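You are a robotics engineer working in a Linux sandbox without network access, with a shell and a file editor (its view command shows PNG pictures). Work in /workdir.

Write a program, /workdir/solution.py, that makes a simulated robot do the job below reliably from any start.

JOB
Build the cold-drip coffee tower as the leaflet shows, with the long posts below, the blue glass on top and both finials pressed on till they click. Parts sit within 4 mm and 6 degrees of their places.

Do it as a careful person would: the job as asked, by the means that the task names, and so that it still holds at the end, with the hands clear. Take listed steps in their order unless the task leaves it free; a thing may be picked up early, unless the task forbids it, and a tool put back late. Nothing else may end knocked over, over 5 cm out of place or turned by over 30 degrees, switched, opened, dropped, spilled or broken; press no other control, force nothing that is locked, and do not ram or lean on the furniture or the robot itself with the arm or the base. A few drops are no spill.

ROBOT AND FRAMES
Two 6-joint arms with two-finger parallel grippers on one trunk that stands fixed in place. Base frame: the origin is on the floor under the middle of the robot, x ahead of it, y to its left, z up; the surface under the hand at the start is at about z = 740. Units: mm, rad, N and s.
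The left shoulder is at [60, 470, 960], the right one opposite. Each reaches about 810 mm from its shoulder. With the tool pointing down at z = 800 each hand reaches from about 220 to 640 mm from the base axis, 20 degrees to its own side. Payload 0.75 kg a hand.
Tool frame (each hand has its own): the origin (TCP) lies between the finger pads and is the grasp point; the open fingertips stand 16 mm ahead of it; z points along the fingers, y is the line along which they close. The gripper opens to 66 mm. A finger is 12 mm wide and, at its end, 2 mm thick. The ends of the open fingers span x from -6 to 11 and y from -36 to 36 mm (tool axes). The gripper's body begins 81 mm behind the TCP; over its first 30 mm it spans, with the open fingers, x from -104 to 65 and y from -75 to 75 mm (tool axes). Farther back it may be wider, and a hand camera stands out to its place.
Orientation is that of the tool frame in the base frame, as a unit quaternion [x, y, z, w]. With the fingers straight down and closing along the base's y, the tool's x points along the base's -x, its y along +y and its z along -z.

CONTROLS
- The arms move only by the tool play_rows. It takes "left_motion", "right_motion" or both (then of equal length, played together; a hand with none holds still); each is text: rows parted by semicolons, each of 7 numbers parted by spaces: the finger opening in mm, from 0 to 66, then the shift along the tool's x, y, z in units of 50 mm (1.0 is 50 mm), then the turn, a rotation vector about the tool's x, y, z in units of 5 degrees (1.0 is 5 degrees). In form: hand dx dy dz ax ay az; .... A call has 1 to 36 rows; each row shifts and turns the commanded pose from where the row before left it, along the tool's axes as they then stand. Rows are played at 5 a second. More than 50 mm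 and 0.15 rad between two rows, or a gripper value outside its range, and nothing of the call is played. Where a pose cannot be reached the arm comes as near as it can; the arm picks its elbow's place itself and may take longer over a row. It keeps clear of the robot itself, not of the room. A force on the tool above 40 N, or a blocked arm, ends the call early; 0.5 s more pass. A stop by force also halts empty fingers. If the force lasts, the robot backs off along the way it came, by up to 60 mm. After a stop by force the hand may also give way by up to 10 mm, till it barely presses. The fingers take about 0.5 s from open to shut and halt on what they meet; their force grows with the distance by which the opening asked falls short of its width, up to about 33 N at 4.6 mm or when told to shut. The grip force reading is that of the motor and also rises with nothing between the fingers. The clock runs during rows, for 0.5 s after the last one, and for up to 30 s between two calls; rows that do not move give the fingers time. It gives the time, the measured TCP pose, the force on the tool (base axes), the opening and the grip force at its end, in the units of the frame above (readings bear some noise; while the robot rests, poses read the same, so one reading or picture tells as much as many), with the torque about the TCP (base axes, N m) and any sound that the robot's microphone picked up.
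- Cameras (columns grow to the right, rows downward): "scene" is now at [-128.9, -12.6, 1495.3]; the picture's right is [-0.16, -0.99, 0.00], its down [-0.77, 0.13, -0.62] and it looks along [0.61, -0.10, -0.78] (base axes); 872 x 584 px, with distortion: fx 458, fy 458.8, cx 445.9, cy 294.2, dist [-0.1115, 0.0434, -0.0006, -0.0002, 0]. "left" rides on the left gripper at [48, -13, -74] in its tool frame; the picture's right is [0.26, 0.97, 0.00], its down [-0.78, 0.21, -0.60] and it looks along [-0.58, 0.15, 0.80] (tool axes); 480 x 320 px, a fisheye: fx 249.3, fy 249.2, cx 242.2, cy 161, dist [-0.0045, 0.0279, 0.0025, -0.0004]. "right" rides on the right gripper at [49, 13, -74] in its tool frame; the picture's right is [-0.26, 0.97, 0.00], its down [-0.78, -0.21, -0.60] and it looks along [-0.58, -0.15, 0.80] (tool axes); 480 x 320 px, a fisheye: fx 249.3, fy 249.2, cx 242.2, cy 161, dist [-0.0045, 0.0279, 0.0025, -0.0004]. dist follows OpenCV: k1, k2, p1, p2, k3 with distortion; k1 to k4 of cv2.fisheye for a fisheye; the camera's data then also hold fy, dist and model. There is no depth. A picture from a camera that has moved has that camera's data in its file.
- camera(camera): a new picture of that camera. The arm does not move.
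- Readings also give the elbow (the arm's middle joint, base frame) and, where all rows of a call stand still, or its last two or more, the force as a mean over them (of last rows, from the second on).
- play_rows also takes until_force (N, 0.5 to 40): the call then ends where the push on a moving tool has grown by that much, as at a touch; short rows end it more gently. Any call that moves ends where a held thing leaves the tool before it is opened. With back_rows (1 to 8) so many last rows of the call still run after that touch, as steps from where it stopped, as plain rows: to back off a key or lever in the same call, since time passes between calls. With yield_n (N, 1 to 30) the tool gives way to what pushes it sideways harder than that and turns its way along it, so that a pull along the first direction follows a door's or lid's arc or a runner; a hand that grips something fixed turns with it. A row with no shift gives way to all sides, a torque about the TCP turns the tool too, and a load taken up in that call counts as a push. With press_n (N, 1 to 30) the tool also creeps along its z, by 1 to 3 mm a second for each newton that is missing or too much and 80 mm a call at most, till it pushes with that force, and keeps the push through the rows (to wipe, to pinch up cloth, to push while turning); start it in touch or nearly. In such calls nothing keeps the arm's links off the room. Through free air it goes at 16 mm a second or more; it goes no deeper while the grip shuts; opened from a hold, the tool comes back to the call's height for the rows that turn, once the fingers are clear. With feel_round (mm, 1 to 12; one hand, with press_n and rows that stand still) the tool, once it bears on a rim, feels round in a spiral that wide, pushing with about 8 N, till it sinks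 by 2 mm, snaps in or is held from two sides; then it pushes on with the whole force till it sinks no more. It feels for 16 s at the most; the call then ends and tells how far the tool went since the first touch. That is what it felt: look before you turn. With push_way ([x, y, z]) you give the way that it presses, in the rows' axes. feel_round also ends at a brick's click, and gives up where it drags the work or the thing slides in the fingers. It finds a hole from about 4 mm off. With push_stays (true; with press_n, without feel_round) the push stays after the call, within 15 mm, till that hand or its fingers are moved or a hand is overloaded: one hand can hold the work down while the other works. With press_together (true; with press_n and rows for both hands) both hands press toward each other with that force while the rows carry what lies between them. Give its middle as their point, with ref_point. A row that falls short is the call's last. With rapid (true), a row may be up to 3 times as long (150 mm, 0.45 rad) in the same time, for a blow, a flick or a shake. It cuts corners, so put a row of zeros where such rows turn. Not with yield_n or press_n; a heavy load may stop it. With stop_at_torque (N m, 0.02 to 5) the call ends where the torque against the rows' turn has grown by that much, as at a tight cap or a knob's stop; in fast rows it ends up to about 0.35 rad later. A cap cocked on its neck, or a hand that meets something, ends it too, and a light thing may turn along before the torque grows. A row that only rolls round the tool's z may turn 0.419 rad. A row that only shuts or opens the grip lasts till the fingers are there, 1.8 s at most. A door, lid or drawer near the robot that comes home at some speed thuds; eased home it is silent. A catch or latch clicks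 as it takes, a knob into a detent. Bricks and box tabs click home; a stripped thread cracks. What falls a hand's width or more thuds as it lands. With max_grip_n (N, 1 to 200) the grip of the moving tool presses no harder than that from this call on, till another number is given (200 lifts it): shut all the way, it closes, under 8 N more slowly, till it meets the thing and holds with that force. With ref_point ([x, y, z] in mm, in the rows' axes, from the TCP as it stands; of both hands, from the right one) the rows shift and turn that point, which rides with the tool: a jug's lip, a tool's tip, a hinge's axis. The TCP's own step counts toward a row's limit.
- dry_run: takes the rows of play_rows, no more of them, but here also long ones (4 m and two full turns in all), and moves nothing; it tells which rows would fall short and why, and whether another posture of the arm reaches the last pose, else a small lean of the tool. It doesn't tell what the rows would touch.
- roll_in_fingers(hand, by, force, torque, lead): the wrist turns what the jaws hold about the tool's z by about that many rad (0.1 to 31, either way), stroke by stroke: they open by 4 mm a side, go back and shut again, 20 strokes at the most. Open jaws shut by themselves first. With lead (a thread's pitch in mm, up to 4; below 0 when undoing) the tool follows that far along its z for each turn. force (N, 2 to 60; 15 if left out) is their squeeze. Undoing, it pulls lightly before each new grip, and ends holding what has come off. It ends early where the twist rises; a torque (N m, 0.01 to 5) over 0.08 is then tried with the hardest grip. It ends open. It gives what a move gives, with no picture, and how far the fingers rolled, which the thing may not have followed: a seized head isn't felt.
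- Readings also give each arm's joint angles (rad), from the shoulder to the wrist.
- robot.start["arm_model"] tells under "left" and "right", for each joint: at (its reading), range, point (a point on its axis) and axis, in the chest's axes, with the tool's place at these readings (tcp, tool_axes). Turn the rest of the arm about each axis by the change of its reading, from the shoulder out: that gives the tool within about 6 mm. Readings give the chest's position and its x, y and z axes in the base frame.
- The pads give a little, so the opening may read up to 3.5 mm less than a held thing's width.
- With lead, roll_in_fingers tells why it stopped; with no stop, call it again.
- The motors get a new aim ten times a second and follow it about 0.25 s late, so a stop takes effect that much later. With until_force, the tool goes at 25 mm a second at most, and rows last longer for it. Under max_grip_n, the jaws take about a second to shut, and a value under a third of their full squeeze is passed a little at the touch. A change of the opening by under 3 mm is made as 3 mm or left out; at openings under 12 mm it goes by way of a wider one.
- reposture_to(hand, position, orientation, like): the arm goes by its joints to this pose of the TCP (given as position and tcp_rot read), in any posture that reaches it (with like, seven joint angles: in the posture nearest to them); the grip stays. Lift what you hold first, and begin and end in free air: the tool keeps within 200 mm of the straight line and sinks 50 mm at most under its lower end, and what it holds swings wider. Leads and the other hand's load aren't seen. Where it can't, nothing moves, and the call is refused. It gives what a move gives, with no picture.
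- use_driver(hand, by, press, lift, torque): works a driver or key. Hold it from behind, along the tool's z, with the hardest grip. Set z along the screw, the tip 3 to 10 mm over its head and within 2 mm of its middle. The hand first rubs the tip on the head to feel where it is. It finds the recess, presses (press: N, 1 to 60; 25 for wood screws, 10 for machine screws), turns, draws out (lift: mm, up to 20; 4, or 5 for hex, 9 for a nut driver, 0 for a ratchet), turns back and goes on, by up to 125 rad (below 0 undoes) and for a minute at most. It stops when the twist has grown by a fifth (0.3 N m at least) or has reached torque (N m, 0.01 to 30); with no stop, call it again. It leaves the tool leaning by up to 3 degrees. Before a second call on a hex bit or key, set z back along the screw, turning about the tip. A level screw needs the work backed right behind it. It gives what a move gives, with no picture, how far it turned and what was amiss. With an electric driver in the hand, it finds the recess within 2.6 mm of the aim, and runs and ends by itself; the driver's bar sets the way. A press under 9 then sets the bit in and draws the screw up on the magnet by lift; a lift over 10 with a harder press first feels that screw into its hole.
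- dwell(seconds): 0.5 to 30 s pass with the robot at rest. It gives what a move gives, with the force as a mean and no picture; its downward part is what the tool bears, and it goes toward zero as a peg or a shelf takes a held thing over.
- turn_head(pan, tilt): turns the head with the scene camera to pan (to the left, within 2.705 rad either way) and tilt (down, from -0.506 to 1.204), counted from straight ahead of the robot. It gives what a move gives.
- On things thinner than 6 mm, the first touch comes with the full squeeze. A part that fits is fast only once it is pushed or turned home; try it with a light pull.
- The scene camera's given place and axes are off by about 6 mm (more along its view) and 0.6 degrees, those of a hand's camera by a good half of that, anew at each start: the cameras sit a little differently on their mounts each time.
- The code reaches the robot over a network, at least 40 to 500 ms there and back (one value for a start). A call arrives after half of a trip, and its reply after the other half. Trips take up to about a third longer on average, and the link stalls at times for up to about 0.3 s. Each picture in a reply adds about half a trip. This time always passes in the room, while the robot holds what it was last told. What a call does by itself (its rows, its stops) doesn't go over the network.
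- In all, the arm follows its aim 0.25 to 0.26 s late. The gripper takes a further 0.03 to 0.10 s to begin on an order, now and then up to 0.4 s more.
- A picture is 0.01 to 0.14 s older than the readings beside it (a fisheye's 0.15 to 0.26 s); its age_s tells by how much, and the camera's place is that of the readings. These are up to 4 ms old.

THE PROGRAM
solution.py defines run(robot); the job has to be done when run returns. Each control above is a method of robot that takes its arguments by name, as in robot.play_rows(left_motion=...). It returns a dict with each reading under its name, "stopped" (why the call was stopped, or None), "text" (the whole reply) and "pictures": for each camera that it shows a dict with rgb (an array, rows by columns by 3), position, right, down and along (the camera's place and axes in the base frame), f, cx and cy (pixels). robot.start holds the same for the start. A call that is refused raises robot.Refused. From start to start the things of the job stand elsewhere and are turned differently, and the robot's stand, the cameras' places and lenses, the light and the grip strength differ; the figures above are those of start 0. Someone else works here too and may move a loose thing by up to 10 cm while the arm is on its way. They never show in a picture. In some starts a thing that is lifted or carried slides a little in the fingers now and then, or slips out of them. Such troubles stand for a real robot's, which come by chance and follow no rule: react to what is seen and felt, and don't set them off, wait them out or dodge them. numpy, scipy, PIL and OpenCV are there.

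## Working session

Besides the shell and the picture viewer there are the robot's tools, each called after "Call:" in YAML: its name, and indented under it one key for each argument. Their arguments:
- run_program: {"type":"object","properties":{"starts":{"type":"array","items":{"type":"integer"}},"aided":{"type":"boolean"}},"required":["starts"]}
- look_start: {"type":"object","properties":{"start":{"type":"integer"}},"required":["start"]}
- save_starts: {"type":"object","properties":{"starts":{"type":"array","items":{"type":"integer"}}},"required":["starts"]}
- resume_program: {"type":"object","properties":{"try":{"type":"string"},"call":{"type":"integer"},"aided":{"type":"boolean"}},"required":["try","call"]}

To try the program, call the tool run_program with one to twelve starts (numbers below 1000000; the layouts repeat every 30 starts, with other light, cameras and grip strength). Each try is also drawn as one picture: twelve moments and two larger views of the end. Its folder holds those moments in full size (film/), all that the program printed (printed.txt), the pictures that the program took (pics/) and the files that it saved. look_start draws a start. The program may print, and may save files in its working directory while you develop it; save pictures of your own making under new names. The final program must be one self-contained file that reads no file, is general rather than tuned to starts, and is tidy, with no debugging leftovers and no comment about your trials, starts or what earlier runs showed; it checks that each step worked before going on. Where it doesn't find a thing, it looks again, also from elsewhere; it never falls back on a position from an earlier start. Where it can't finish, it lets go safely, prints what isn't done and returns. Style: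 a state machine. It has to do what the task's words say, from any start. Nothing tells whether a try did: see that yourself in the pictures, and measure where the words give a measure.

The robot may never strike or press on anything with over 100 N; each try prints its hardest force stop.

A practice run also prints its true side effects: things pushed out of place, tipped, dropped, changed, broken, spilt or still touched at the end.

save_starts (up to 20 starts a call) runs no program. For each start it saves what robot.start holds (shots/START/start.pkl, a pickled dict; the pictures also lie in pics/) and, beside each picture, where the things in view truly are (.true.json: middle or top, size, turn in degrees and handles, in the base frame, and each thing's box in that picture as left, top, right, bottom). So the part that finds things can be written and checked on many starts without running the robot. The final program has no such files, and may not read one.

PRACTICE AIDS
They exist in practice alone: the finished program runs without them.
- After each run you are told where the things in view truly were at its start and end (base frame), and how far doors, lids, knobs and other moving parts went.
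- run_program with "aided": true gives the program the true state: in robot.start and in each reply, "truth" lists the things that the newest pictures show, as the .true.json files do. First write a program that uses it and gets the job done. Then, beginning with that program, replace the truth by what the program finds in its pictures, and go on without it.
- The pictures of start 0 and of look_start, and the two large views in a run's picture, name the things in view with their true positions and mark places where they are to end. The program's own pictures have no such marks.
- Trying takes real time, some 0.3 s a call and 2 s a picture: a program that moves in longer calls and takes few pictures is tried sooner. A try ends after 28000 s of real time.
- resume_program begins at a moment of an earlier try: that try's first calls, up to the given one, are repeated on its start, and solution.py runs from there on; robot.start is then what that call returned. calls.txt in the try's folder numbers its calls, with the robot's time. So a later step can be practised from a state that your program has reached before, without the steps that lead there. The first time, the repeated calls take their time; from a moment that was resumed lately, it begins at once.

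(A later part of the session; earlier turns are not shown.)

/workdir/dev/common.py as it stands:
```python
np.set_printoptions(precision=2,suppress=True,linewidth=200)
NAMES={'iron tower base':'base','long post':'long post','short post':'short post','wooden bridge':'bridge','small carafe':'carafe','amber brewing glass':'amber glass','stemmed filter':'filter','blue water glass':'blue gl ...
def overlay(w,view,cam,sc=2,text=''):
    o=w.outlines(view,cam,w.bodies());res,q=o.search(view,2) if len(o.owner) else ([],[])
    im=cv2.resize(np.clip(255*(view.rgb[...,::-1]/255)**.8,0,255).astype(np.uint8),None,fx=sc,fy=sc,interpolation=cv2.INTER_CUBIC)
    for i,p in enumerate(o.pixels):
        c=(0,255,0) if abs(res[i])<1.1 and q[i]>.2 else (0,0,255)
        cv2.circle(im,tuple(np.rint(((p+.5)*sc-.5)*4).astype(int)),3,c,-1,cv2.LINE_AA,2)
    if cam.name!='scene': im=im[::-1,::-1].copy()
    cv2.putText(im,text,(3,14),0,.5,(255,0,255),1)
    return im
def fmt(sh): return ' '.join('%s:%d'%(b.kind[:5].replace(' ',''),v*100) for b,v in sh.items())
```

View /workdir/pics/a.png

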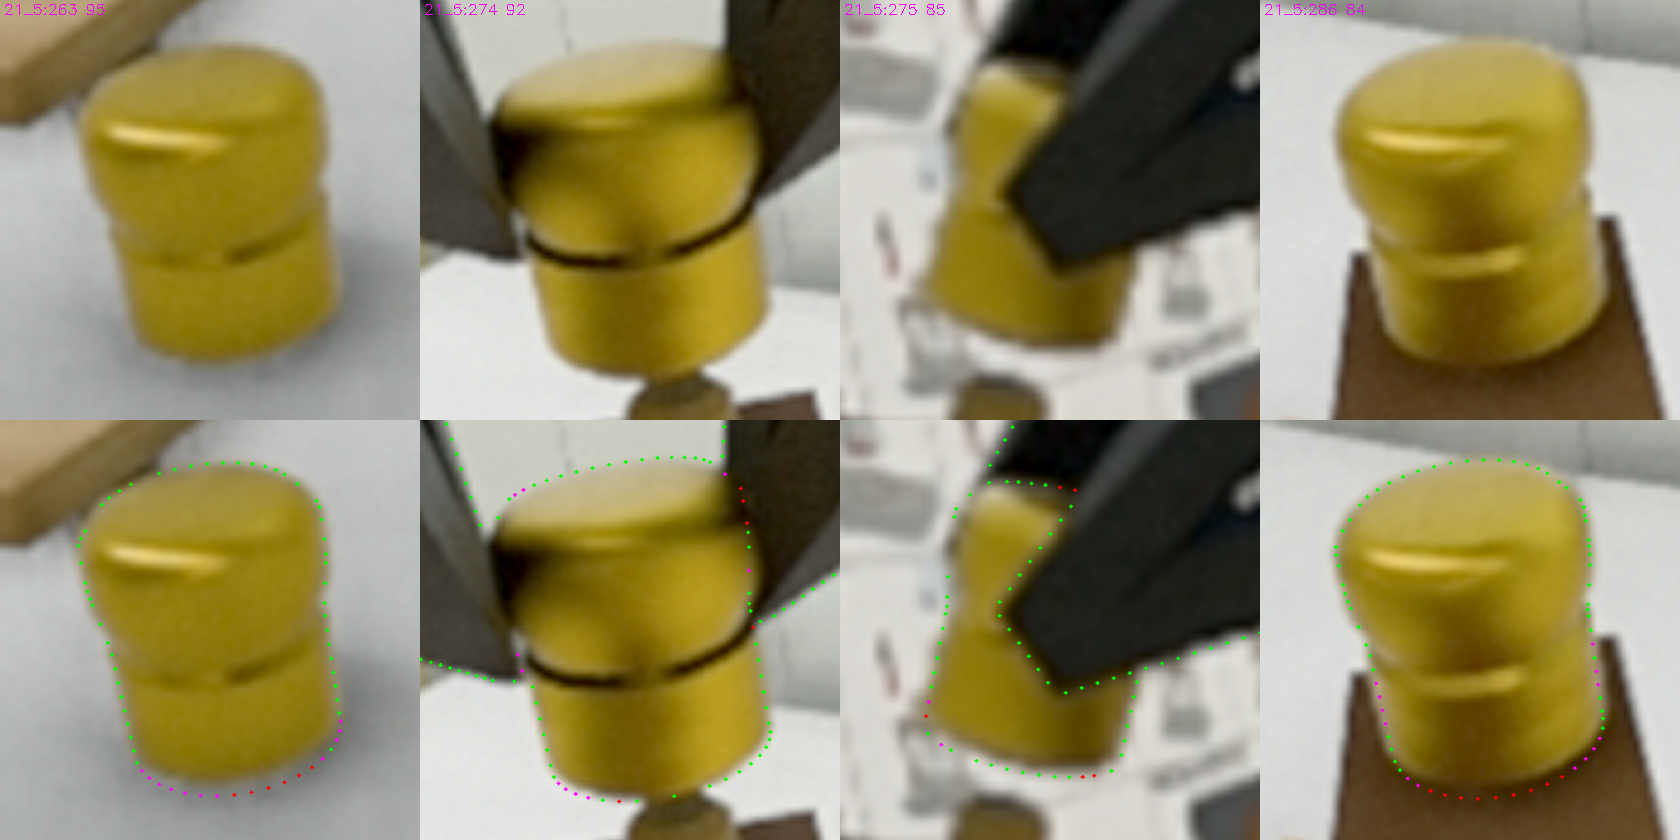

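```bash
cd /workdir; ls; ls runs | tail; wc -l src/*; cat build.sh; cat src/60_job.py
```

```text
build.sh
crop.py
dev
lg.sh
mk.sh
mont.py
ov.py
pics
runs
shots
solution.py
src
start0
tab.py
015_start19
016_start19
017_start19
018_start19
019_start19
020_start19
021_start0
021_start3
021_start5
021_start8
   101 src/10_math.py
   123 src/20_shapes.py
    68 src/25_parts.py
    26 src/28_palette.py
   173 src/30_view.py
   248 src/40_bodies.py
   277 src/45_world.py
   351 src/50_plan.py
   153 src/55_drive.py
   559 src/60_job.py
  2079 total
#!/bin/bash
# ./build.sh [extra python lines]  -> development build;  ./build.sh final -> final build
cd /workdir
if [ "$1" = final ]; then cat src/*.py > solution.py; else cat src/*.py dev/common.py dev/tail.py > solution.py; echo -e "$1" >> solution.py; fi
python3 -m py_compile solution.py && wc -l solution.py; rm -rf __pycache__

# ---------------------------------------------------------------- the tower

Step = namedtuple("Step", "kind height entry")      # entry: how far above its seat the part may first touch
LOWER = PLATE + LONG                                # undersides of the bridges, above the table
UPPER = LOWER + BRIDGE + SHORT
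STEPS = [Step("carafe", PLATE, 7),
         *[Step("long post", PLATE, PIN)] * 2,
         Step("bridge", LOWER, LONG_TENON),
         Step("amber glass", LOWER + BRIDGE - FOOT, FOOT),
         Step("filter", LOWER + BRIDGE - FOOT + 3, 56),
         *[Step("short post", LOWER + BRIDGE, LONG_TENON - BRIDGE)] * 2,
         Step("bridge", UPPER, SHORT_TENON),
         *[Step("finial", UPPER + BRIDGE, SHORT_TENON - BRIDGE)] * 2,
         Step("blue glass", UPPER + BRIDGE - FOOT, FOOT),
         Step("lid", UPPER + BRIDGE - FOOT + 72.1, 8)]
PAIRED = ("long post", "short post", "finial")


class Tower:
    """The parts that stand on the base, in the leaflet's order, and the seat of the next one."""

    def __init__(self, base):
        self.base, self.built, self.clicked = base, [], set()

    @property
    def step(self):
        return STEPS[len(self.built)]

    @property
    def kind(self):
        return self.step.kind

    def open_sides(self):
        if self.kind not in PAIRED:
            return [0]
        return [side for side in (-1, 1) if not any(part.kind == self.kind and part.local.p[0] * side > 0
                                                    for part in self.built)]

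    def place(self, side):
        """The next part's place by the leaflet, in the base's frame."""
        return Pose((side * SPAN, 0, self.step.height))

    def seats(self, part, side):
        """Whether the part sits in the next place."""
        return (part.kind == self.kind and part.carrier is self.base and not part.doubted and part.local.lean < 5 * DEGREE
                and np.hypot(*offset_of(part, part.local, self.place(side))) < 3.5)

    def admit(self, part):
        """Counts a part as built if it is home in an open place."""
        home = any(self.seats(part, side) for side in self.open_sides()) and (part.kind != "finial" or part in self.clicked)
        self.built += [part] * home
        return home

    def outlook(self, kind, loose):
        """How things will stand when the last part of a kind has its turn, with its seat and entry."""
        kinds = [step.kind for step in STEPS]
        last = max(number for number, other in enumerate(kinds) if other == kind)
        poses = [self.base.pose * Pose((SPAN * (other in PAIRED) * (-1) ** number, 0, height))
                 for number, (other, height, _) in enumerate(STEPS)]
        added = [poses[number].out(SHAPES[kinds[number]].skin) for number in range(len(self.built), last)]
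        gone = [part for part in loose if part.kind in STYLES and part.kind not in kinds[last:]]
        return Outlook(gone, np.vstack(added + [np.zeros((0, 3))])), poses[last], STEPS[last].entry

    def seat(self, side):
        """The next part's pose that suits the parts below it, as they stand."""
        seat = self.place(side)
        posts = sorted([part for part in self.built if "post" in part.kind and part.kind != self.kind][-2:],
                       key=lambda part: part.local.p[0])
        tips = [part.local.out(part.shape.high * UP) for part in posts]
        if self.kind == "bridge":
            seat.p[:2], span = (tips[0] + tips[1])[:2] / 2, tips[1] - tips[0]
            seat.R = about_z(np.arctan2(span[1], span[0]))
        elif self.kind in ("short post", "finial"):
            seat.p[:2] = tips[side > 0][:2]
        elif tips:
            seat.p[:2] = [part for part in self.built if part.kind not in PAIRED][-1].local.p[:2]
        return self.base.pose * seat


def offset_of(part, pose, seat):
    """How far a part at this pose lies beside the seat (a bridge at its worse hole), and how far above it."""
    if part.kind != "bridge":
        return length((pose.p - seat.p)[:2]), pose.p[2] - seat.p[2]
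    holes = np.array([[-SPAN, 0, 0], [SPAN, 0, 0]])
    misses = pose.out(holes) - seat.out(holes * np.sign(pose.R[:, 0] @ seat.R[:, 0]))
    return np.linalg.norm(misses[:, :2], axis=1).max(), misses[:, 2].max()


# ---------------------------------------------------------------- the job

IN_HAND = np.array([1.5, 0.4, 1.5, 0.015, 0.05, 0.015])      # how a part may settle in the fingers
SEATED = np.array([0.8, 0.8, 1.5, 0.012, 0.012, 0.006])      # how a part may settle on its seat
SLID = np.array([6, 0.5, 6, 0.04, 0.2, 0.04])                # how it may slide in them
ASTRAY = np.array([3, 3, 5, 0.1, 0.1, 0.05])                 # how a part may lean or hang on a peg or a seat
CLICK = "snap"                                                # what the microphone makes of a finial going home
SETBACKS = 8                                                  # troubles with one part before the job is given up


class Job:
    """The state machine: each state is a method that does its work and returns the next state."""

    def __init__(self, robot):
        self.robot = robot
        self.world = World(robot.start)
        self.planner = Planner(self.world)
        self.tower = Tower(self.world.base)
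        self.servos = {arm: Servo(robot, self.world, arm) for arm in self.world.arms}
        self.part = self.arm = self.hold = self.stop = self.spin = self.side = None
        self.setbacks = self.tries = 0
        self.last_seen = self.centre()

    def run(self):
        state = self.survey
        while state:
            try:
                state = state()
            except (Trouble, self.robot.Refused) as trouble:
                print("trouble:", trouble)
                self.setbacks += 1
                state = self.give_up if self.setbacks > SETBACKS else self.recover

    # ------------------------------------------------------------ states

    def survey(self):
        """Finds the parts with the head's camera, then lets each hand find its own true place among them."""
        world = self.world
        self.robot.turn_head(pan=-0.1, tilt=0.88)
        for arm in world.arms:
            self.park(arm)
        view = self.snap(world.head)
        self.search(view, world.head, {})
        world.fit(view, world.head)
        world.map_table(view)
        for arm in world.arms:
            near = np.array([260, -200.0 * arm.side, TABLE])
            for target, distance, pitch in ((near + (170, 0, 0), 330, 0), (near, 240, 0), (self.centre(), 220, 40)):
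                self.view_from(arm, target[None], distance, pitch * DEGREE)
                self.scan(arm.camera)
            arm.calibrated = True
            self.park(arm)
        return self.take_stock

    def take_stock(self):
        """Checks that the loose parts are where they were, and finds those that are not."""
        if len(self.tower.built) == len(STEPS):
            return self.finish
        if any(map(self.tower.admit, self.loose())):
            return self.take_stock
        self.scan(self.world.head)
        return self.comb if self.world.missing else self.look_ahead

    def comb(self):
        """Looks for missing parts with the arms out of the way, then with the hands' cameras from place to place."""
        world = self.world
        for arm in world.arms:
            self.park(arm)
        self.scan(world.head)
        spots = [np.array([x, y, TABLE]) for x in (230, 430, 620) for y in (-480, -300, -120, 60, 240, 420)]
        for spot in [self.last_seen, *sorted(spots, key=lambda spot: length(spot - self.last_seen))]:
            for arm in sorted(world.arms, key=lambda arm: length(arm.shoulder - spot))[:1 + (spot is self.last_seen)]:
                if not world.missing:
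                    return self.take_stock
                if self.view_from(arm, spot[None], 260, 15 * DEGREE):
                    self.scan(arm.camera)
        if world.missing:
            self.setbacks += SETBACKS // 2
            raise Trouble("cannot find the " + ", ".join(part.kind for part in world.missing))
        return self.take_stock

    def look_ahead(self):
        """Moves aside a part that the growing tower would bar from the hands."""
        planner, tower, loose = self.planner, self.tower, self.loose()
        for part in loose:
            if part.kind in STYLES and part.carrier is not tower.base and length((part.pose.p - tower.base.pose.p)[:2]) < 260:
                outlook, seat, entry = tower.outlook(part.kind, loose)
                later = min(planner.takings(part, outlook).values(), default=99)
                takings, plan = planner.takings(part) if later > RELAY else {}, None
                if min(takings.values(), default=99) < later - RELAY:
                    plan = planner.shunt(part, takings, planner.settings(part, seat, entry, outlook), outlook)
                elif later == 99:
                    plan = planner.unblock(part, loose)
                if plan:
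                    return self.begin(plan)
        return self.choose

    def choose(self):
        """Picks the part, arm and hold for the next step; of two seats the harder one comes first."""
        planner, tower, options = self.planner, self.tower, []
        parts = [part for part in self.loose() if part.kind == tower.kind]
        takings = {part: planner.takings(part) for part in [part for part in parts if part.carrier is tower.base] or parts}
        for side in tower.open_sides():
            settings = planner.settings(next(iter(takings)), tower.seat(side), tower.step.entry)
            plans = [plan for part in takings if (plan := planner.transfer(part, takings[part], settings))]
            if plans:
                options.append((min(settings.values()), min(plans, key=lambda plan: plan.cost), side))
        if options:
            return self.begin(*max(options, key=lambda option: option[0])[1:])
        for part in takings:
            if plan := planner.unblock(part, self.loose()):
                return self.begin(plan)
        raise Trouble(f"no way to bring the {tower.kind} to its seat")

    def begin(self, plan, side=None):
        _, self.part, self.arm, self.hold, self.stop = plan
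        self.side, self.spin, self.tries = side, None, 0
        return self.approach

    def approach(self):
        """Brings the open fingers round the part, looking at it on the way."""
        part, arm, hold, servo = self.part, self.arm, self.hold, self.servos[self.arm]
        stance = self.planner.taking(self.planner.room(arm, part), part, hold)
        self.travel(arm, stance.postures[1], hold.opening, stance.postures)
        for back in (25, 0):
            believed = part.pose.p
            if self.find_near(part, arm.camera, ASTRAY if part.carrier else on_table(6, 0.15)) < AGREES:
                self.doubt(part)
            if part.doubted or length(part.pose.p - believed) > 12:
                raise Trouble(f"the {part.kind} is not where it was")
            target = hold.beside(part.pose * stance.spin * hold.tool, back)
            servo.line(target, stride=14)
        if length(target.p - arm.pose.p) > 1.5:
            servo.line(target, stride=5)
        return self.grasp

    def grasp(self):
        """Shuts the fingers, lifts the part straight up and sees how it lies in them."""
        part, arm, servo = self.part, self.arm, self.servos[self.arm]
        servo.fingers(0)
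        if not self.holding():
            self.doubt(part)
            raise Trouble(f"the fingers missed the {part.kind}")
        if part.carrier:
            part.carrier.loosen(on_table(1, 0.01))
        rise = lift_of(part)
        part.put(centred(arm.pose.inverse() * part.pose, arm.pad, part.kind), IN_HAND, arm)
        arm.held, servo.heard = part, ""
        servo.lag.load(STYLES[part.kind].mass)
        servo.line(arm.pose.shifted(rise * UP), stride=9)
        self.watch(arm)
        return self.carry

    def carry(self):
        """Brings the part above its seat, with the other hand's camera watching from the side."""
        part, arm, observer = self.part, self.arm, self.world.other(self.arm)
        stance = self.stance()
        if not stance:
            raise Trouble(f"the {part.kind} cannot be set down as it is held")
        self.spin = stance.spin
        posted = not self.stop and self.post(observer, stance.postures)
        posted &= not self.travel(arm, stance.postures[1], 0, stance.postures)
        part.loosen(IN_HAND)
        if not self.stop and not posted:
            self.post(observer, stance.postures)
        return self.set_down if self.stop else self.align

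    def set_down(self):
        """Stands the part on the table."""
        for height in (6, -1):
            self.watch(self.arm)
            self.servos[self.arm].line(self.tool_at(height), stride=7, learn=height > 0)
        self.let_go(Pose(self.stop.p + (self.part.pose.p - self.stop.p) * (1, 1, 0), (self.stop * self.spin).R),
                    on_table(2, 0.02), None)
        return self.take_stock

    def align(self):
        """Lowers the part to just above the first touch, until it is true to its seat."""
        servo, hover = self.servos[self.arm], self.entry() + 7
        self.watch(*self.world.arms)
        for way in [[hover]] + 3 * [[hover + 14, hover]]:
            servo.line(*map(self.tool_at, way), stride=6, still=2)
            self.watch(*self.world.arms)
            if self.offset()[0] < STYLES[self.part.kind].play:
                break
        return self.insert

    def insert(self):
        """Tries the part a little way into its seat, and if it goes, all the way."""
        stages = [(self.entry() - 8, self.entry() - 3)] * (self.entry() > 10)
        for height, enough in stages + [(-2.0, 3.0)]:
            if not self.sink(height, enough) and not self.sink(height - 5, enough):
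                return self.withdraw
        return self.release

    def withdraw(self):
        """Lifts a part that has not gone in, for another try."""
        self.tries += 1
        if self.tries % 4 == 0:
            raise Trouble(f"the {self.part.kind} does not go in")
        self.servos[self.arm].line(self.arm.pose.shifted(
            (self.entry() + HOVER - self.offset()[1]) * UP), stride=6, learn=False)
        self.jostle()
        return self.align

    def release(self):
        self.let_go(self.tower.place(self.side) * self.spin, SEATED, self.world.base)
        return self.press if self.part.kind == "finial" else self.inspect

    def press(self):
        """Presses a finial down with the shut fingertips, harder and harder, until it clicks."""
        part, arm, servo = self.part, self.arm, self.servos[self.arm]
        axes, drift = arm.pose.R, np.zeros(3)
        if self.find_near(part, arm.camera, ASTRAY) < AGREES or not self.tower.seats(part, self.side):
            return self.inspect
        servo.grip = 0
        for rise in (14, 1):
            touch = Pose(part.pose.out(part.shape.high * UP) - axes @ NAIL, axes)
            servo.line(touch.shifted(rise * UP), stride=2 + 0.7 * rise, learn=rise > 1, still=2)
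            if rise > 1:
                self.look(arm.camera)
        try:
            for newtons in (8, 15, 21, 26, 31, 36, 41):
                if CLICK not in servo.heard:
                    servo.push(touch.shifted(-drift), newtons)
                    drift += 0.6 * (arm.pose.p - touch.p) * (1, 1, 0)
            servo.push(touch, 0)
        except Trouble as trouble:
            print("trouble:", trouble)
        self.jostle()
        servo.line(touch.shifted(12 * UP), self.hold.beside(touch, APPROACH - 15, 12), stride=10, still=2)
        servo.fingers(self.hold.opening)
        if CLICK in servo.heard:
            self.tower.clicked.add(part)
            return self.inspect
        self.tries += 1
        return self.press if self.tries % 3 else self.inspect

    def inspect(self):
        """Checks with the hands' cameras that the part is home."""
        part, shares = self.part, []
        for arm in (self.arm, self.world.other(self.arm)):
            shares.append(self.find_near(part, arm.camera, ASTRAY))
            if shares[-1] > 0.7 and self.tower.seats(part, self.side):
                break
        if max(shares) < AGREES:
            self.doubt(part)
        if not self.tower.admit(part):
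            raise Trouble(f"the {part.kind} is not home")
        self.setbacks = 0
        return self.take_stock

    def recover(self):
        """Works out what has become of the part in hand, and frees the hand to go on from there."""
        part, arm = self.part, self.arm
        if not arm:
            return self.take_stock if self.world.bare_table is not None else self.survey
        if arm.held and self.holding():
            return self.regain
        if arm.held:
            self.last_seen = np.r_[part.pose.p[:2], TABLE]
            part.anchor = part.carrier = arm.held = None
            self.servos[arm].lag.load(0)
        self.servos[arm].fingers(max(self.hold.opening, arm.opening))
        self.arm = None
        if Room(self.world, arm).clearance(arm.q, arm.opening) < 15:
            self.servos[arm].line(self.hold.beside(arm.pose, 40), stride=10)
        return self.take_stock

    def regain(self):
        """Lifts the held part clear and tries again with it; if that has failed before, by way of the table."""
        part, arm = self.part, self.arm
        beside, above = self.offset() if self.spin else (99, 0)
        if beside < 30 and above < self.entry() + HOVER - 5:
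            self.servos[arm].line(arm.pose.shifted((self.entry() + HOVER - above) * UP), stride=6, learn=False)
        self.jostle()
        self.find_near(part, arm.camera, SLID)
        if self.stop or self.setbacks % 2 == 0 or not self.stance():
            self.stop = self.planner.way_down(part, arm, self.hold)
            if not self.stop:
                raise Trouble(f"no place to set the {part.kind} down")
        return self.carry

    def finish(self):
        for arm in self.world.arms:
            self.park(arm)
        print("the tower is built")

    def give_up(self):
        """Sets down what is held, clears the hands away and tells what is left undone."""
        for attempt in (self.put_away, *(partial(self.park, arm) for arm in self.world.arms)):
            try:
                attempt()
            except (Trouble, self.robot.Refused) as trouble:
                print("trouble:", trouble)
        print("not done:", ", ".join(step.kind for step in STEPS[len(self.tower.built):]) or "parking the arms")

    def put_away(self):
        if self.arm and self.arm.held and self.holding():
            self.stop = self.planner.way_down(self.part, self.arm, self.hold)
            if self.stop:
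                self.carry()
                self.set_down()

    # ------------------------------------------------------------ looking

    def snap(self, camera):
        return self.world.open_view(camera, self.robot.camera(camera=camera.name)["pictures"][camera.name])

    def look(self, camera):
        view = self.snap(camera)
        return view, self.world.fit(view, camera)

    def scan(self, camera):
        view, shares = self.look(camera)
        self.search(view, camera, shares)

    def search(self, view, camera, shares):
        """Searches a view for the loose parts that are missing, or that it does not show where they should be."""
        world, tower = self.world, self.tower
        for part in self.loose():
            part.doubted &= shares.get(part, 0) < 0.6
            if part in world.missing or shares.get(part, 1) < AGREES:
                rests = [standing(part.kind), toppled(part.kind)][:1 + (part in world.missing and self.setbacks > 0)]
                if any(world.find(part, view, camera, poses) for poses in rests if poses):
                    world.fit(view, camera, world.group(part))
                elif part.anchor is None and part.kind == tower.kind and self.setbacks:
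                    self.search_seats(part, view, camera)

    def search_seats(self, part, view, camera):
        """Looks whether a lost part has fallen into its seat."""
        for side in self.tower.open_sides():
            part.put(self.tower.place(side), SEATED, self.world.base)
            if self.world.seek(part, view, camera, 0, ASTRAY) > 0.6:
                return
        part.anchor = part.carrier = None

    def find_near(self, part, camera, sigmas):
        """Looks at a part, and if it does not show well, round about it; tells the share of its outline found."""
        view, shares = self.look(camera)
        if shares.get(part, 1) < 0.62:
            return self.world.seek(part, view, camera, shares[part], sigmas)
        return shares.get(part, 0)

    def doubt(self, part):
        part.doubted, self.last_seen = True, part.pose.out(part.shape.middle)

    def watch(self, *arms):
        """Looks at the held part, the holding hand first."""
        shares = [self.find_near(self.part, arm.camera, SLID) for arm in sorted(arms, key=lambda arm: not arm.held)]
        if not self.holding():
            raise Trouble(f"the {self.part.kind} has left the fingers")
        if max(shares) < AGREES:
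            raise Trouble(f"the {self.part.kind} is not seen in the fingers")

    def view_from(self, arm, points, distance, pitch, across=None, busy=()):
        """Takes the arm to where its camera sees the points, clear of the busy postures of the other arm."""
        other = self.world.other(arm)
        for balls in (np.vstack([other.balls(q, WIDE) for q in (other.q, *busy)]), None):
            for goal in self.planner.viewpoints(Room(self.world, arm, other=balls), points, distance, pitch, across)[:3]:
                if self.go(arm, goal, WIDE):
                    return True
            if busy:
                break
            self.park(other)
        return False

    def post(self, observer, busy):
        """Sets the other hand to watch the joint that is being made, across the holding hand's own view."""
        seat = self.goal().shifted(self.entry() * UP)
        points = seat.out([(x, 0, z) for z in (-5, 15) for x in ((-SPAN, SPAN) if self.part.kind == "bridge" else (0,))])
        across = seat.p - (self.arm.tool(busy[0]) * self.arm.camera.local).p
        return self.view_from(observer, points, 190 if self.part.kind == "bridge" else 150, 35 * DEGREE, across, busy)

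    # ------------------------------------------------------------ moving

    def go(self, arm, goal, opening):
        """Takes the arm to a posture if there is a free way, slowly where it is narrow."""
        room = Room(self.world, arm)
        width = arm.opening if arm.held else max(opening, arm.opening)
        way = room.route(goal, width, self.world.random)
        if way:
            self.servos[arm].grip = opening
            self.servos[arm].follow(way, lambda q: np.clip(8 + room.clearance(q, width, True), 14, 45), still=2)
        return bool(way)

    def travel(self, arm, goal, opening, busy=()):
        """Takes the arm to a posture; tells whether the other arm had to make way, for it or for the busy postures."""
        other = self.world.other(arm)
        mine, theirs = np.vstack([arm.balls(q, WIDE) for q in (goal, *busy)]), other.balls(other.q, other.opening)
        apart = np.linalg.norm(mine[:, None, :3] - theirs[:, :3], axis=2) - mine[:, 3:] - theirs[:, 3]
        if apart.min() > 22 and self.go(arm, goal, opening):
            return False
        self.park(other)
        if not self.go(arm, goal, opening):
            raise Trouble(f"no free way for the {arm.name} arm")
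        return True

    def park(self, arm):
        point = np.array([230, -520.0 * arm.side, 1020])
        goal = arm.joints(Pose(point, heading(arm.bearing(point), 0)))
        if np.abs(goal - arm.q).max() > 0.1 and not self.go(arm, goal, WIDE):
            raise Trouble(f"no free way back for the {arm.name} arm")

    def sink(self, height, enough):
        """Lowers the held part towards a height above its seat; tells whether it has come low enough."""
        self.servos[self.arm].line(self.tool_at(height), stride=5, learn=False, still=2)
        self.jostle()
        self.watch(*self.world.arms)
        return self.offset()[1] < enough

    def let_go(self, pose, sigmas, carrier):
        """Opens the fingers and draws the hand back from the part, which is then believed at this pose."""
        arm, servo = self.arm, self.servos[self.arm]
        servo.fingers(self.hold.opening)
        arm.held = None
        servo.lag.load(0)
        self.part.put(pose, sigmas, carrier)
        servo.line(self.hold.beside(arm.pose, APPROACH), stride=14, still=2)

    # ------------------------------------------------------------ reckoning

    def loose(self):
        return [part for part in self.world.parts if part not in self.tower.built]

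    def centre(self):
        return self.world.base.pose.p if self.world.base.known else np.array([480.0, -60.0, TABLE])

    def goal(self):
        return self.stop or self.tower.seat(self.side)

    def entry(self):
        return 0.0 if self.stop else self.tower.step.entry

    def stance(self):
        """How the arm would stand with the held part at its goal."""
        return self.planner.setting(self.planner.room(self.arm, self.part), self.part, self.hold, self.goal(),
                                    self.entry(), self.part.local.inverse())

    def tool_at(self, height):
        """The tool's pose that has the held part this far above its goal."""
        return (self.goal() * self.spin * self.part.local.inverse()).shifted(height * UP)

    def offset(self):
        return offset_of(self.part, self.part.pose, self.goal())

    def holding(self):
        return -8 < self.arm.opening - self.hold.width < 4

    def jostle(self):
        """Allows for what a touch may have done to the held part and to the tower."""
        self.part.loosen(IN_HAND * 0.7)
        self.world.base.loosen(on_table(0.3, 0.002))
        for part in self.tower.built:
            part.loosen(SEATED * (0.2, 0.2, 0, 0.2, 0.2, 0.2))


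def centred(pose, pad, kind):
    """A part's pose in the tool frame once the fingers have drawn it square between them."""
    axes = pose.R[:, [2, 0] if kind == "bridge" else [2]].T
    twist = np.zeros(6)
    for axis in axes:
        if abs(axis[1]) < 0.2:
            twist[3:] -= axis[1] * unit(np.cross(axis, (0, 1, 0)))
    pose = Pose(pad).nudged(twist) * Pose(-pad) * pose
    return pose if kind == "bridge" else pose.shifted((0, pad[1] - pose.p[1], 0))


def run(robot):
    Job(robot).run()
```

```bash
cd /workdir; cat src/10_math.py src/20_shapes.py src/25_parts.py; cut -c1-200 src/28_palette.py
```

```text
from collections import namedtuple
from functools import partial
from itertools import islice, product

import cv2
import numpy as np
from scipy.linalg import block_diag
from scipy.spatial import ConvexHull, cKDTree
from scipy.spatial.transform import Rotation

# ---------------------------------------------------------------- frames

UP = np.array([0.0, 0.0, 1.0])
TABLE = 740.0
DEGREE = np.pi / 180


def unit(v):
    return v / np.maximum(np.linalg.norm(v, axis=-1, keepdims=True), 1e-12)


def length(v):
    return float(np.linalg.norm(v))


def wrap(angle):
    return (angle + np.pi) % (2 * np.pi) - np.pi


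def turn(vector):
    """Rotation matrix of a rotation vector."""
    return cv2.Rodrigues(np.asarray(vector, float))[0]


def turn_vector(matrix):
    return Rotation.from_matrix(matrix).as_rotvec()


def about_y(angle):
    c, s = np.cos(angle), np.sin(angle)
    return np.array([[c, 0, s], [0, 1, 0], [-s, 0, c]])


def about_z(angle):
    c, s = np.cos(angle), np.sin(angle)
    return np.array([[c, -s, 0], [s, c, 0], [0, 0, 1]])


def cross_matrix(v):
    return np.array([[0, -v[2], v[1]], [v[2], 0, -v[0]], [-v[1], v[0], 0]])


def lever(origin, axes=np.eye(3)):
    """Maps a small shift and turn, given along these axes about this origin, to one about the outer origin."""
    return np.block([[axes, cross_matrix(origin) @ axes], [np.zeros((3, 3)), axes]])


def heading(yaw, pitch):
    """Tool axes with the fingers raised by pitch from straight down, towards the bearing yaw."""
    return about_z(yaw) @ about_y(np.pi - pitch)


class Pose:
    """A rigid placement: position p and rotation matrix R."""

    def __init__(self, p=(0, 0, 0), R=None):
        self.p = np.array(p, float)
        self.R = np.eye(3) if R is None else np.array(R, float)

    def __mul__(self, other):
        return Pose(self.R @ other.p + self.p, self.R @ other.R)

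    def inverse(self):
        return Pose(-self.R.T @ self.p, self.R.T)

    def out(self, points):
        """Points given in this frame, in the outer frame."""
        return np.asarray(points, float) @ self.R.T + self.p

    def into(self, points):
        """Points given in the outer frame, in this frame."""
        return (np.asarray(points, float) - self.p) @ self.R

    def shifted(self, shift):
        return Pose(self.p + shift, self.R)

    def nudged(self, twist):
        """Shifted by twist[:3] and turned about its own origin by twist[3:], in the outer axes."""
        return Pose(self.p + twist[:3], turn(twist[3:]) @ self.R)

    def twist_to(self, other):
        return np.r_[other.p - self.p, turn_vector(other.R @ self.R.T)]

    @property
    def yaw(self):
        return float(np.arctan2(self.R[1, 0], self.R[0, 0]))

    @property
    def lean(self):
        return float(np.arccos(np.clip(self.R[2, 2], -1, 1)))


# ---------------------------------------------------------------- shapes

TOP, IRON, BRASS, WALNUT, BEECH, AMBER, BLUE, CLEAR, BLACK, STEEL, OTHER, UNSEEN = range(12)


class Shape:
    """A part as turned profiles and convex blocks, with the lines that can show as its outline.

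    A profile is (x, y, [(radius, height, stuff of the band up to the next point), ...]);
    a block is (corner points, stuff); vague is how many millimetres its edges may seem off in a picture.
    """

    def __init__(self, profiles=(), blocks=(), spacing=2.0, vague=0.15):
        self.bands = np.array([(x, y, a[0], a[1], b[0], b[1] + 0.01 * (a[1] == b[1]), a[2])
                               for x, y, points in profiles
                               for a, b in zip(points, points[1:])]).reshape(-1, 7)
        self.blocks = []
        points, tangents, skin = [], [], []
        for x, y, r0, z0, r1, z1, _ in self.bands:
            for t in np.linspace(0, 1, 2 + int(np.hypot(r1 - r0, z1 - z0) / 6)):
                r = r0 + t * (r1 - r0)
                a = np.linspace(0, 2 * np.pi, 1 + int(r), endpoint=False)
                skin.append(np.c_[x + r * np.cos(a), y + r * np.sin(a), z0 + t * (z1 - z0) + 0 * a])
        for x, y, profile in profiles:
            for r, z, _ in profile:
                if r > 0:
                    a = np.linspace(0, 2 * np.pi, max(24, int(2 * np.pi * r / spacing)), endpoint=False)
                    points.append(np.c_[x + r * np.cos(a), y + r * np.sin(a), z + 0 * a])
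                    tangents.append(np.c_[-np.sin(a), np.cos(a), 0 * a] * (a[1] * r))
        for corners, stuff in blocks:
            hull = ConvexHull(np.array(corners, float))
            self.blocks.append((np.unique(hull.equations.round(6), axis=0), stuff))
            for a, b, c in hull.points[hull.simplices]:
                count = 1 + int(max(length(b - a), length(c - a), length(c - b)) / 6)
                u, v = np.array(np.triu_indices(count + 1))[:, :, None] / count
                skin.append(a + u * (b - a) + (1 - v) * (c - a))
            for i, j in zip(*np.nonzero(hull.neighbors > np.arange(len(hull.simplices))[:, None])):
                if hull.equations[i, :3] @ hull.equations[hull.neighbors[i, j], :3] < 0.9995:
                    a, b = hull.points[np.delete(hull.simplices[i], j)]
                    count = max(1, int(length(b - a) / spacing))
                    points.append(a + (b - a) * (np.arange(count)[:, None] + 0.5) / count)
                    tangents.append(np.tile((b - a) / count, (count, 1)))
        self.points, self.tangents = np.vstack(points), np.vstack(tangents)
        skin = np.vstack(skin)
        self.skin = skin[np.unique(np.rint(skin / 5), axis=0, return_index=True)[1]]
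        self.stuffs = sorted({int(kind) for kind in self.bands[:, 6]} | {kind for _, kind in self.blocks})
        self.low, self.high = self.points.min(0), self.points.max(0)
        self.middle = (self.low + self.high) / 2
        self.reach = float(np.linalg.norm(self.points - self.middle, axis=1).max()) + 1
        self.spacing, self.vague = spacing, vague

    def cast(self, origin, rays):
        """Distance to the first hit of each unit ray, and the stuff there."""
        depth, stuff = np.full(len(rays), np.inf), np.full(len(rays), OTHER)
        to_middle = self.middle - origin
        near = np.flatnonzero(to_middle @ to_middle - np.maximum(rays @ to_middle, 0) ** 2 < self.reach ** 2)
        if not len(near):
            return depth, stuff
        d = rays[near]
        hits, stuffs = [], []
        with np.errstate(all="ignore"):
            if len(self.bands):
                x, y, r0, z0, r1, z1, kind = self.bands.T
                slope = (r1 - r0) / (z1 - z0)
                ox, oy, radius = origin[0] - x, origin[1] - y, r0 + slope * (origin[2] - z0)
                a = (d[:, :2] ** 2).sum(1)[:, None] - (d[:, 2:] * slope) ** 2
                b = d[:, :1] * ox + d[:, 1:2] * oy - d[:, 2:] * slope * radius
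                root = np.sqrt(b * b - a * (ox * ox + oy * oy - radius * radius))
                for t in ((-b - root) / a, (-b + root) / a):
                    z = origin[2] + t * d[:, 2:]
                    hits.append(np.where((t > 0) & ((z - z0) * (z - z1) <= 0), t, np.inf))
                    stuffs.append(kind)
            for planes, kind in self.blocks:
                rate = d @ planes[:, :3].T
                t = -(planes[:, :3] @ origin + planes[:, 3]) / rate
                enter = np.where(rate < 0, t, -np.inf).max(1)
                leave = np.where(rate >= 0, t, np.inf).min(1)
                hits.append(np.where((enter < leave) & (enter > 0), enter, np.inf)[:, None])
                stuffs.append([kind])
        hits = np.hstack(hits)
        depth[near] = hits.min(1)
        stuff[near] = np.where(np.isfinite(depth[near]), np.concatenate(stuffs)[hits.argmin(1)], OTHER)
        return depth, stuff

    def outline(self, eye):
        """Points where, seen from the eye, the part ends or one stuff meets another.

        Gives the points, their tangents (as long as the piece of line that each stands for),
        the outward directions across the line of sight, and the stuff inside.
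        """
        points, tangents = [self.points], [self.tangents]
        for x, y, r0, z0, r1, z1, _ in self.bands:
            slope, away = (r1 - r0) / (z1 - z0), np.hypot(eye[0] - x, eye[1] - y)
            cosine = (r0 + slope * (eye[2] - z0)) / max(away, 1e-6)
            if abs(cosine) < 1 and abs(z1 - z0) > 1:
                count = max(1, int(np.hypot(r1 - r0, z1 - z0) / self.spacing))
                for side in (-1, 1):
                    a = np.arctan2(eye[1] - y, eye[0] - x) + side * np.arccos(cosine)
                    line = np.array([(r1 - r0) * np.cos(a), (r1 - r0) * np.sin(a), z1 - z0]) / count
                    start = np.array([x + r0 * np.cos(a), y + r0 * np.sin(a), z0])
                    points.append(start + line * (np.arange(count)[:, None] + 0.5))
                    tangents.append(np.tile(line, (count, 1)))
        points, tangents = np.vstack(points), np.vstack(tangents)
        sight = points - eye
        far = np.linalg.norm(sight, axis=1)
        across = unit(np.cross(tangents, sight))
        depth, stuff = self.cast(eye, unit(np.vstack([sight - 0.04 * across, sight + 0.04 * across])))
        depth, stuff = depth.reshape(2, -1), stuff.reshape(2, -1)
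        flip = depth[1] < depth[0]
        inside = np.where(flip, stuff[1], stuff[0])
        keep = ((stuff[0] != stuff[1]) & (stuff != UNSEEN).all(0)
                & (np.abs(depth.min(0) - far) < 2.5) & (depth.max(0) > far - 0.5))
        across[flip] *= -1
        return points[keep], tangents[keep], across[keep], inside[keep]


def slab(half_x, half_y, z0, z1, corner=0.0, x=0.0):
    """Corner points of a plate with rounded corners."""
    arc = np.linspace(0, np.pi / 2, 6 if corner else 1)
    return [(x + sx * (half_x - corner + corner * np.cos(a)), sy * (half_y - corner + corner * np.sin(a)), z)
            for sx in (-1, 1) for sy in (-1, 1) for a in arc for z in (z0, z1)]


SPAN = 68.0          # from the tower's axis to a post's
PLATE = 20.5         # top of the base plate
PIN = 17.2           # length of a pin of the base
BRIDGE = 12.0        # thickness of a bridge
LONG, LONG_TENON = 105.5, 29.5       # a long post up to its shoulder, and its tenon
SHORT, SHORT_TENON = 71.8, 23.2
FOOT = 20.6          # length of a glass's foot, which hangs through the bridge
RACK = 9.7           # top of the peg board
PEGS = (-75.0, -25.0, 25.0, 75.0)


def post(shoulder, tenon):
    height = shoulder + tenon
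    return 0, 0, [(0, 0, BRASS), (9.6, 0, BRASS), (9.6, 21.8, BRASS), (9.55, 21.8, WALNUT), (9.55, shoulder, WALNUT),
                  (4.9, shoulder, BEECH), (4.9, height - 1.4, BEECH), (3.5, height, BEECH), (0, height, BEECH)]


def glass(radius, height, stuff):
    return 0, 0, [(0, 0, BRASS), (19.3, 0, BRASS), (20.8, 1.5, BRASS), (20.8, 3, stuff), (20.8, FOOT, stuff),
                  (radius, FOOT, stuff), (radius, height, stuff), (radius - 3, height, stuff),
                  (radius - 3, FOOT + 3, stuff), (0, FOOT + 3, stuff)]


def pin(x, z, height, stuff):
    return x, 0, [(4.75, z, stuff), (4.75, z + height - 1, stuff), (3.75, z + height, stuff), (0, z + height, stuff)]


def finger(side):
    tip = [(x, y, 15.2) for x in (-1.45, 8.3) for y in (0.1, 1.8)]
    waist = [(-16.2, 4.25, -25), (16.4, 3.8, -25), (-16.2, 10.95, -25), (16.4, 19.5, -25)]
    root = [(-26, y, -39) for y in (7, 18)] + [(x, y, -80) for x in (-30, 22) for y in (8.5, 29)]
    knuckle = [(17.6 + 10.8 * np.cos(a), y, -50.3 + 10.8 * np.sin(a)) for a in np.arange(8) * np.pi / 4
               for y in (6.5, 27)]
    blocks = [(tip + waist, BLACK), (waist + root, UNSEEN), (knuckle, UNSEEN)]
    return Shape(blocks=[(np.array(corners) * (1, side, 1), stuff) for corners, stuff in blocks], spacing=1.5)


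SHAPES = {
    "base": Shape([pin(-SPAN, PLATE, PIN, BRASS), pin(SPAN, PLATE, PIN, BRASS),
                   (0, 0, [(r, PLATE + z, BRASS) for r, z in (
                       (34.55, 0), (34.55, 5.7), (33.55, 6.7), (32.85, 6.7), (31.85, 5.7), (31.85, 0))])],
                  [(slab(94.9, 54.95, 3.2, PLATE - 1.6, 15.3) + slab(93.3, 53.35, 3.2, PLATE, 13.7)[1::2], IRON)],
                  spacing=2.5),
    "board": Shape([pin(x, RACK, 14, BEECH) for x in PEGS], [(slab(99.8, 29.7, 0, RACK), BEECH)], spacing=4),
    "long post": Shape([post(LONG, LONG_TENON)]),
    "short post": Shape([post(SHORT, SHORT_TENON)]),
    "bridge": Shape([(0, 0, [(r, z, WALNUT) for r, z in (
                        (23.8, 0), (35.55, 0), (35.55, BRIDGE), (23.8, BRIDGE), (23.8, 0))])],
                    [(slab(25.9, 13.9, 0, BRIDGE, x=x), WALNUT) for x in (-56.9, 56.9)], spacing=2.5),
    "carafe": Shape([(0, 0, [(r, z, CLEAR) for r, z in (
                        (0, 0), (27.5, 0), (29.2, 1.7), (29.2, 46), (29.8, 48.3), (21.9, 65.1), (22.85, 76), (0, 76))])],
                    spacing=2.5, vague=1.0),
    "amber glass": Shape([glass(27.5, 58, AMBER)], vague=0.5),
    "blue glass": Shape([glass(28.95, 80, BLUE)], vague=0.5),
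    "filter": Shape([(0, 0, [(0, 0, STEEL), (17.6, 0, STEEL), (17.6, 3.2, STEEL), (2.9, 3.2, STEEL), (2.9, 53.9, BLACK),
                             (6.7, 53.9, BLACK), (6.7, 67, BLACK), (5.7, 68, BLACK), (0, 68, BLACK)])], spacing=1.5),
    "finial": Shape([(0, 0, [(r, z, BRASS) for r, z in (
                        (0, 0), (9.65, 0), (9.65, 12), (10.55, 17.9), (10.55, 21.7), (8.65, 24), (0, 24))])],
                    spacing=1.5),
    "lid": Shape([(0, 0, [(0, 0, WALNUT), (26, 0, WALNUT), (26, 7.9, WALNUT), (29.7, 7.9, WALNUT), (29.7, 11.5, WALNUT),
                          (6.5, 11.5, BRASS), (6.5, 22.9, BRASS), (8.6, 22.9, BRASS), (8.6, 29.5, BRASS),
                          (7.1, 30, BRASS), (0, 30, BRASS)])]),
}
# Height of the centre of gravity of the parts that can topple.
BALANCE = {"long post": 55, "short post": 40, "carafe": 32, "amber glass": 30, "blue glass": 40, "filter": 20,
           "finial": 14, "lid": 10}
FINGERS = {side: finger(side) for side in (-1, 1)}

# Colour clusters of each stuff: share, mean and the lower triangle of the covariance's root.
PALETTE = (
    (TOP, 0.89, (0.019, -0.001, -0.003), (0.071, -0.001, 0.012, -0.003, 0.002, 0.014)),
    (TOP, 0.11, (-0.206, 0.004, 0.006), (0.133, -0.003, 0.016, -0.006, 0.010, 0.019)),
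    (IRON, 0.10, (-1.410, -0.058, -0.037), (0.313, 0.023, 0.067, 0.012, 0.053, 0.049)),
    (IRON, 0.90, (-0.830, -0.047, -0.073), (0.109, 0.002, 0.021, 0.002, 0.005, 0.020)),
    (BRASS, 0.29, (-1.435, 0.397, 1.846), (0.133, -0.021, 0.025, -0.233, -0.038, 0.193)),
    (BRASS, 0.39, (-0.931, 0.218, 1.142), (0.210, -0.025, 0.023, -0.252, 0.142, 0.218)),
    (BRASS, 0.32, (-0.793, 0.210, 1.347), (0.328, -0.027, 0.024, -0.447, 0.059, 0.127)),
    (WALNUT, 0.45, (-1.589, 0.428, 0.789), (0.233, -0.031, 0.032, -0.151, 0.067, 0.168)),
    (WALNUT, 0.55, (-1.135, 0.324, 0.330), (0.207, -0.030, 0.048, -0.055, 0.071, 0.065)),
    (BEECH, 0.83, (-0.652, 0.231, 0.458), (0.143, -0.014, 0.022, -0.056, 0.037, 0.044)),
    (BEECH, 0.17, (-1.018, 0.279, 0.657), (0.196, -0.022, 0.028, -0.095, 0.083, 0.083)),
    (AMBER, 0.28, (-0.681, 0.233, 0.192), (0.195, -0.066, 0.037, -0.071, 0.041, 0.036)),
    (AMBER, 0.51, (-1.013, 0.388, 0.506), (0.115, -0.029, 0.035, -0.081, 0.055, 0.092)),
    (AMBER, 0.20, (-1.262, 0.447, 1.369), (0.234, -0.036, 0.046, -0.444, -0.098, 0.206)),
    (BLUE, 0.20, (-0.659, -0.246, -0.121), (0.073, 0.017, 0.062, 0.003, 0.048, 0.038)),
    (BLUE, 0.80, (-0.563, -0.267, -0.192), (0.126, 0.050, 0.056, 0.027, 0.018, 0.024)),
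    (CLEAR, 0.45, (-0.245, -0.104, -0.019), (0.091, 0.011, 0.020, -0.001, 0.003, 0.016)),
    (CLEAR, 0.55, (-0.319, -0.130, -0.028), (0.071, 0.002, 0.020, -0.002, 0.003, 0.019)),
    (BLACK, 0.72, (-1.730, 0.003, 0.061), (0.295, -0.008, 0.074, -0.032, 0.071, 0.072)),
    (BLACK, 0.28, (-2.390, 0.050, 0.253), (0.412, 0.005, 0.113, 0.078, 0.117, 0.157)),
    (STEEL, 0.83, (-0.318, -0.019, -0.029), (0.116, 0.000, 0.014, -0.001, 0.005, 0.019)),
    (STEEL, 0.17, (-0.565, -0.022, -0.028), (0.173, 0.002, 0.016, -0.003, 0.006, 0.021)),
)
```

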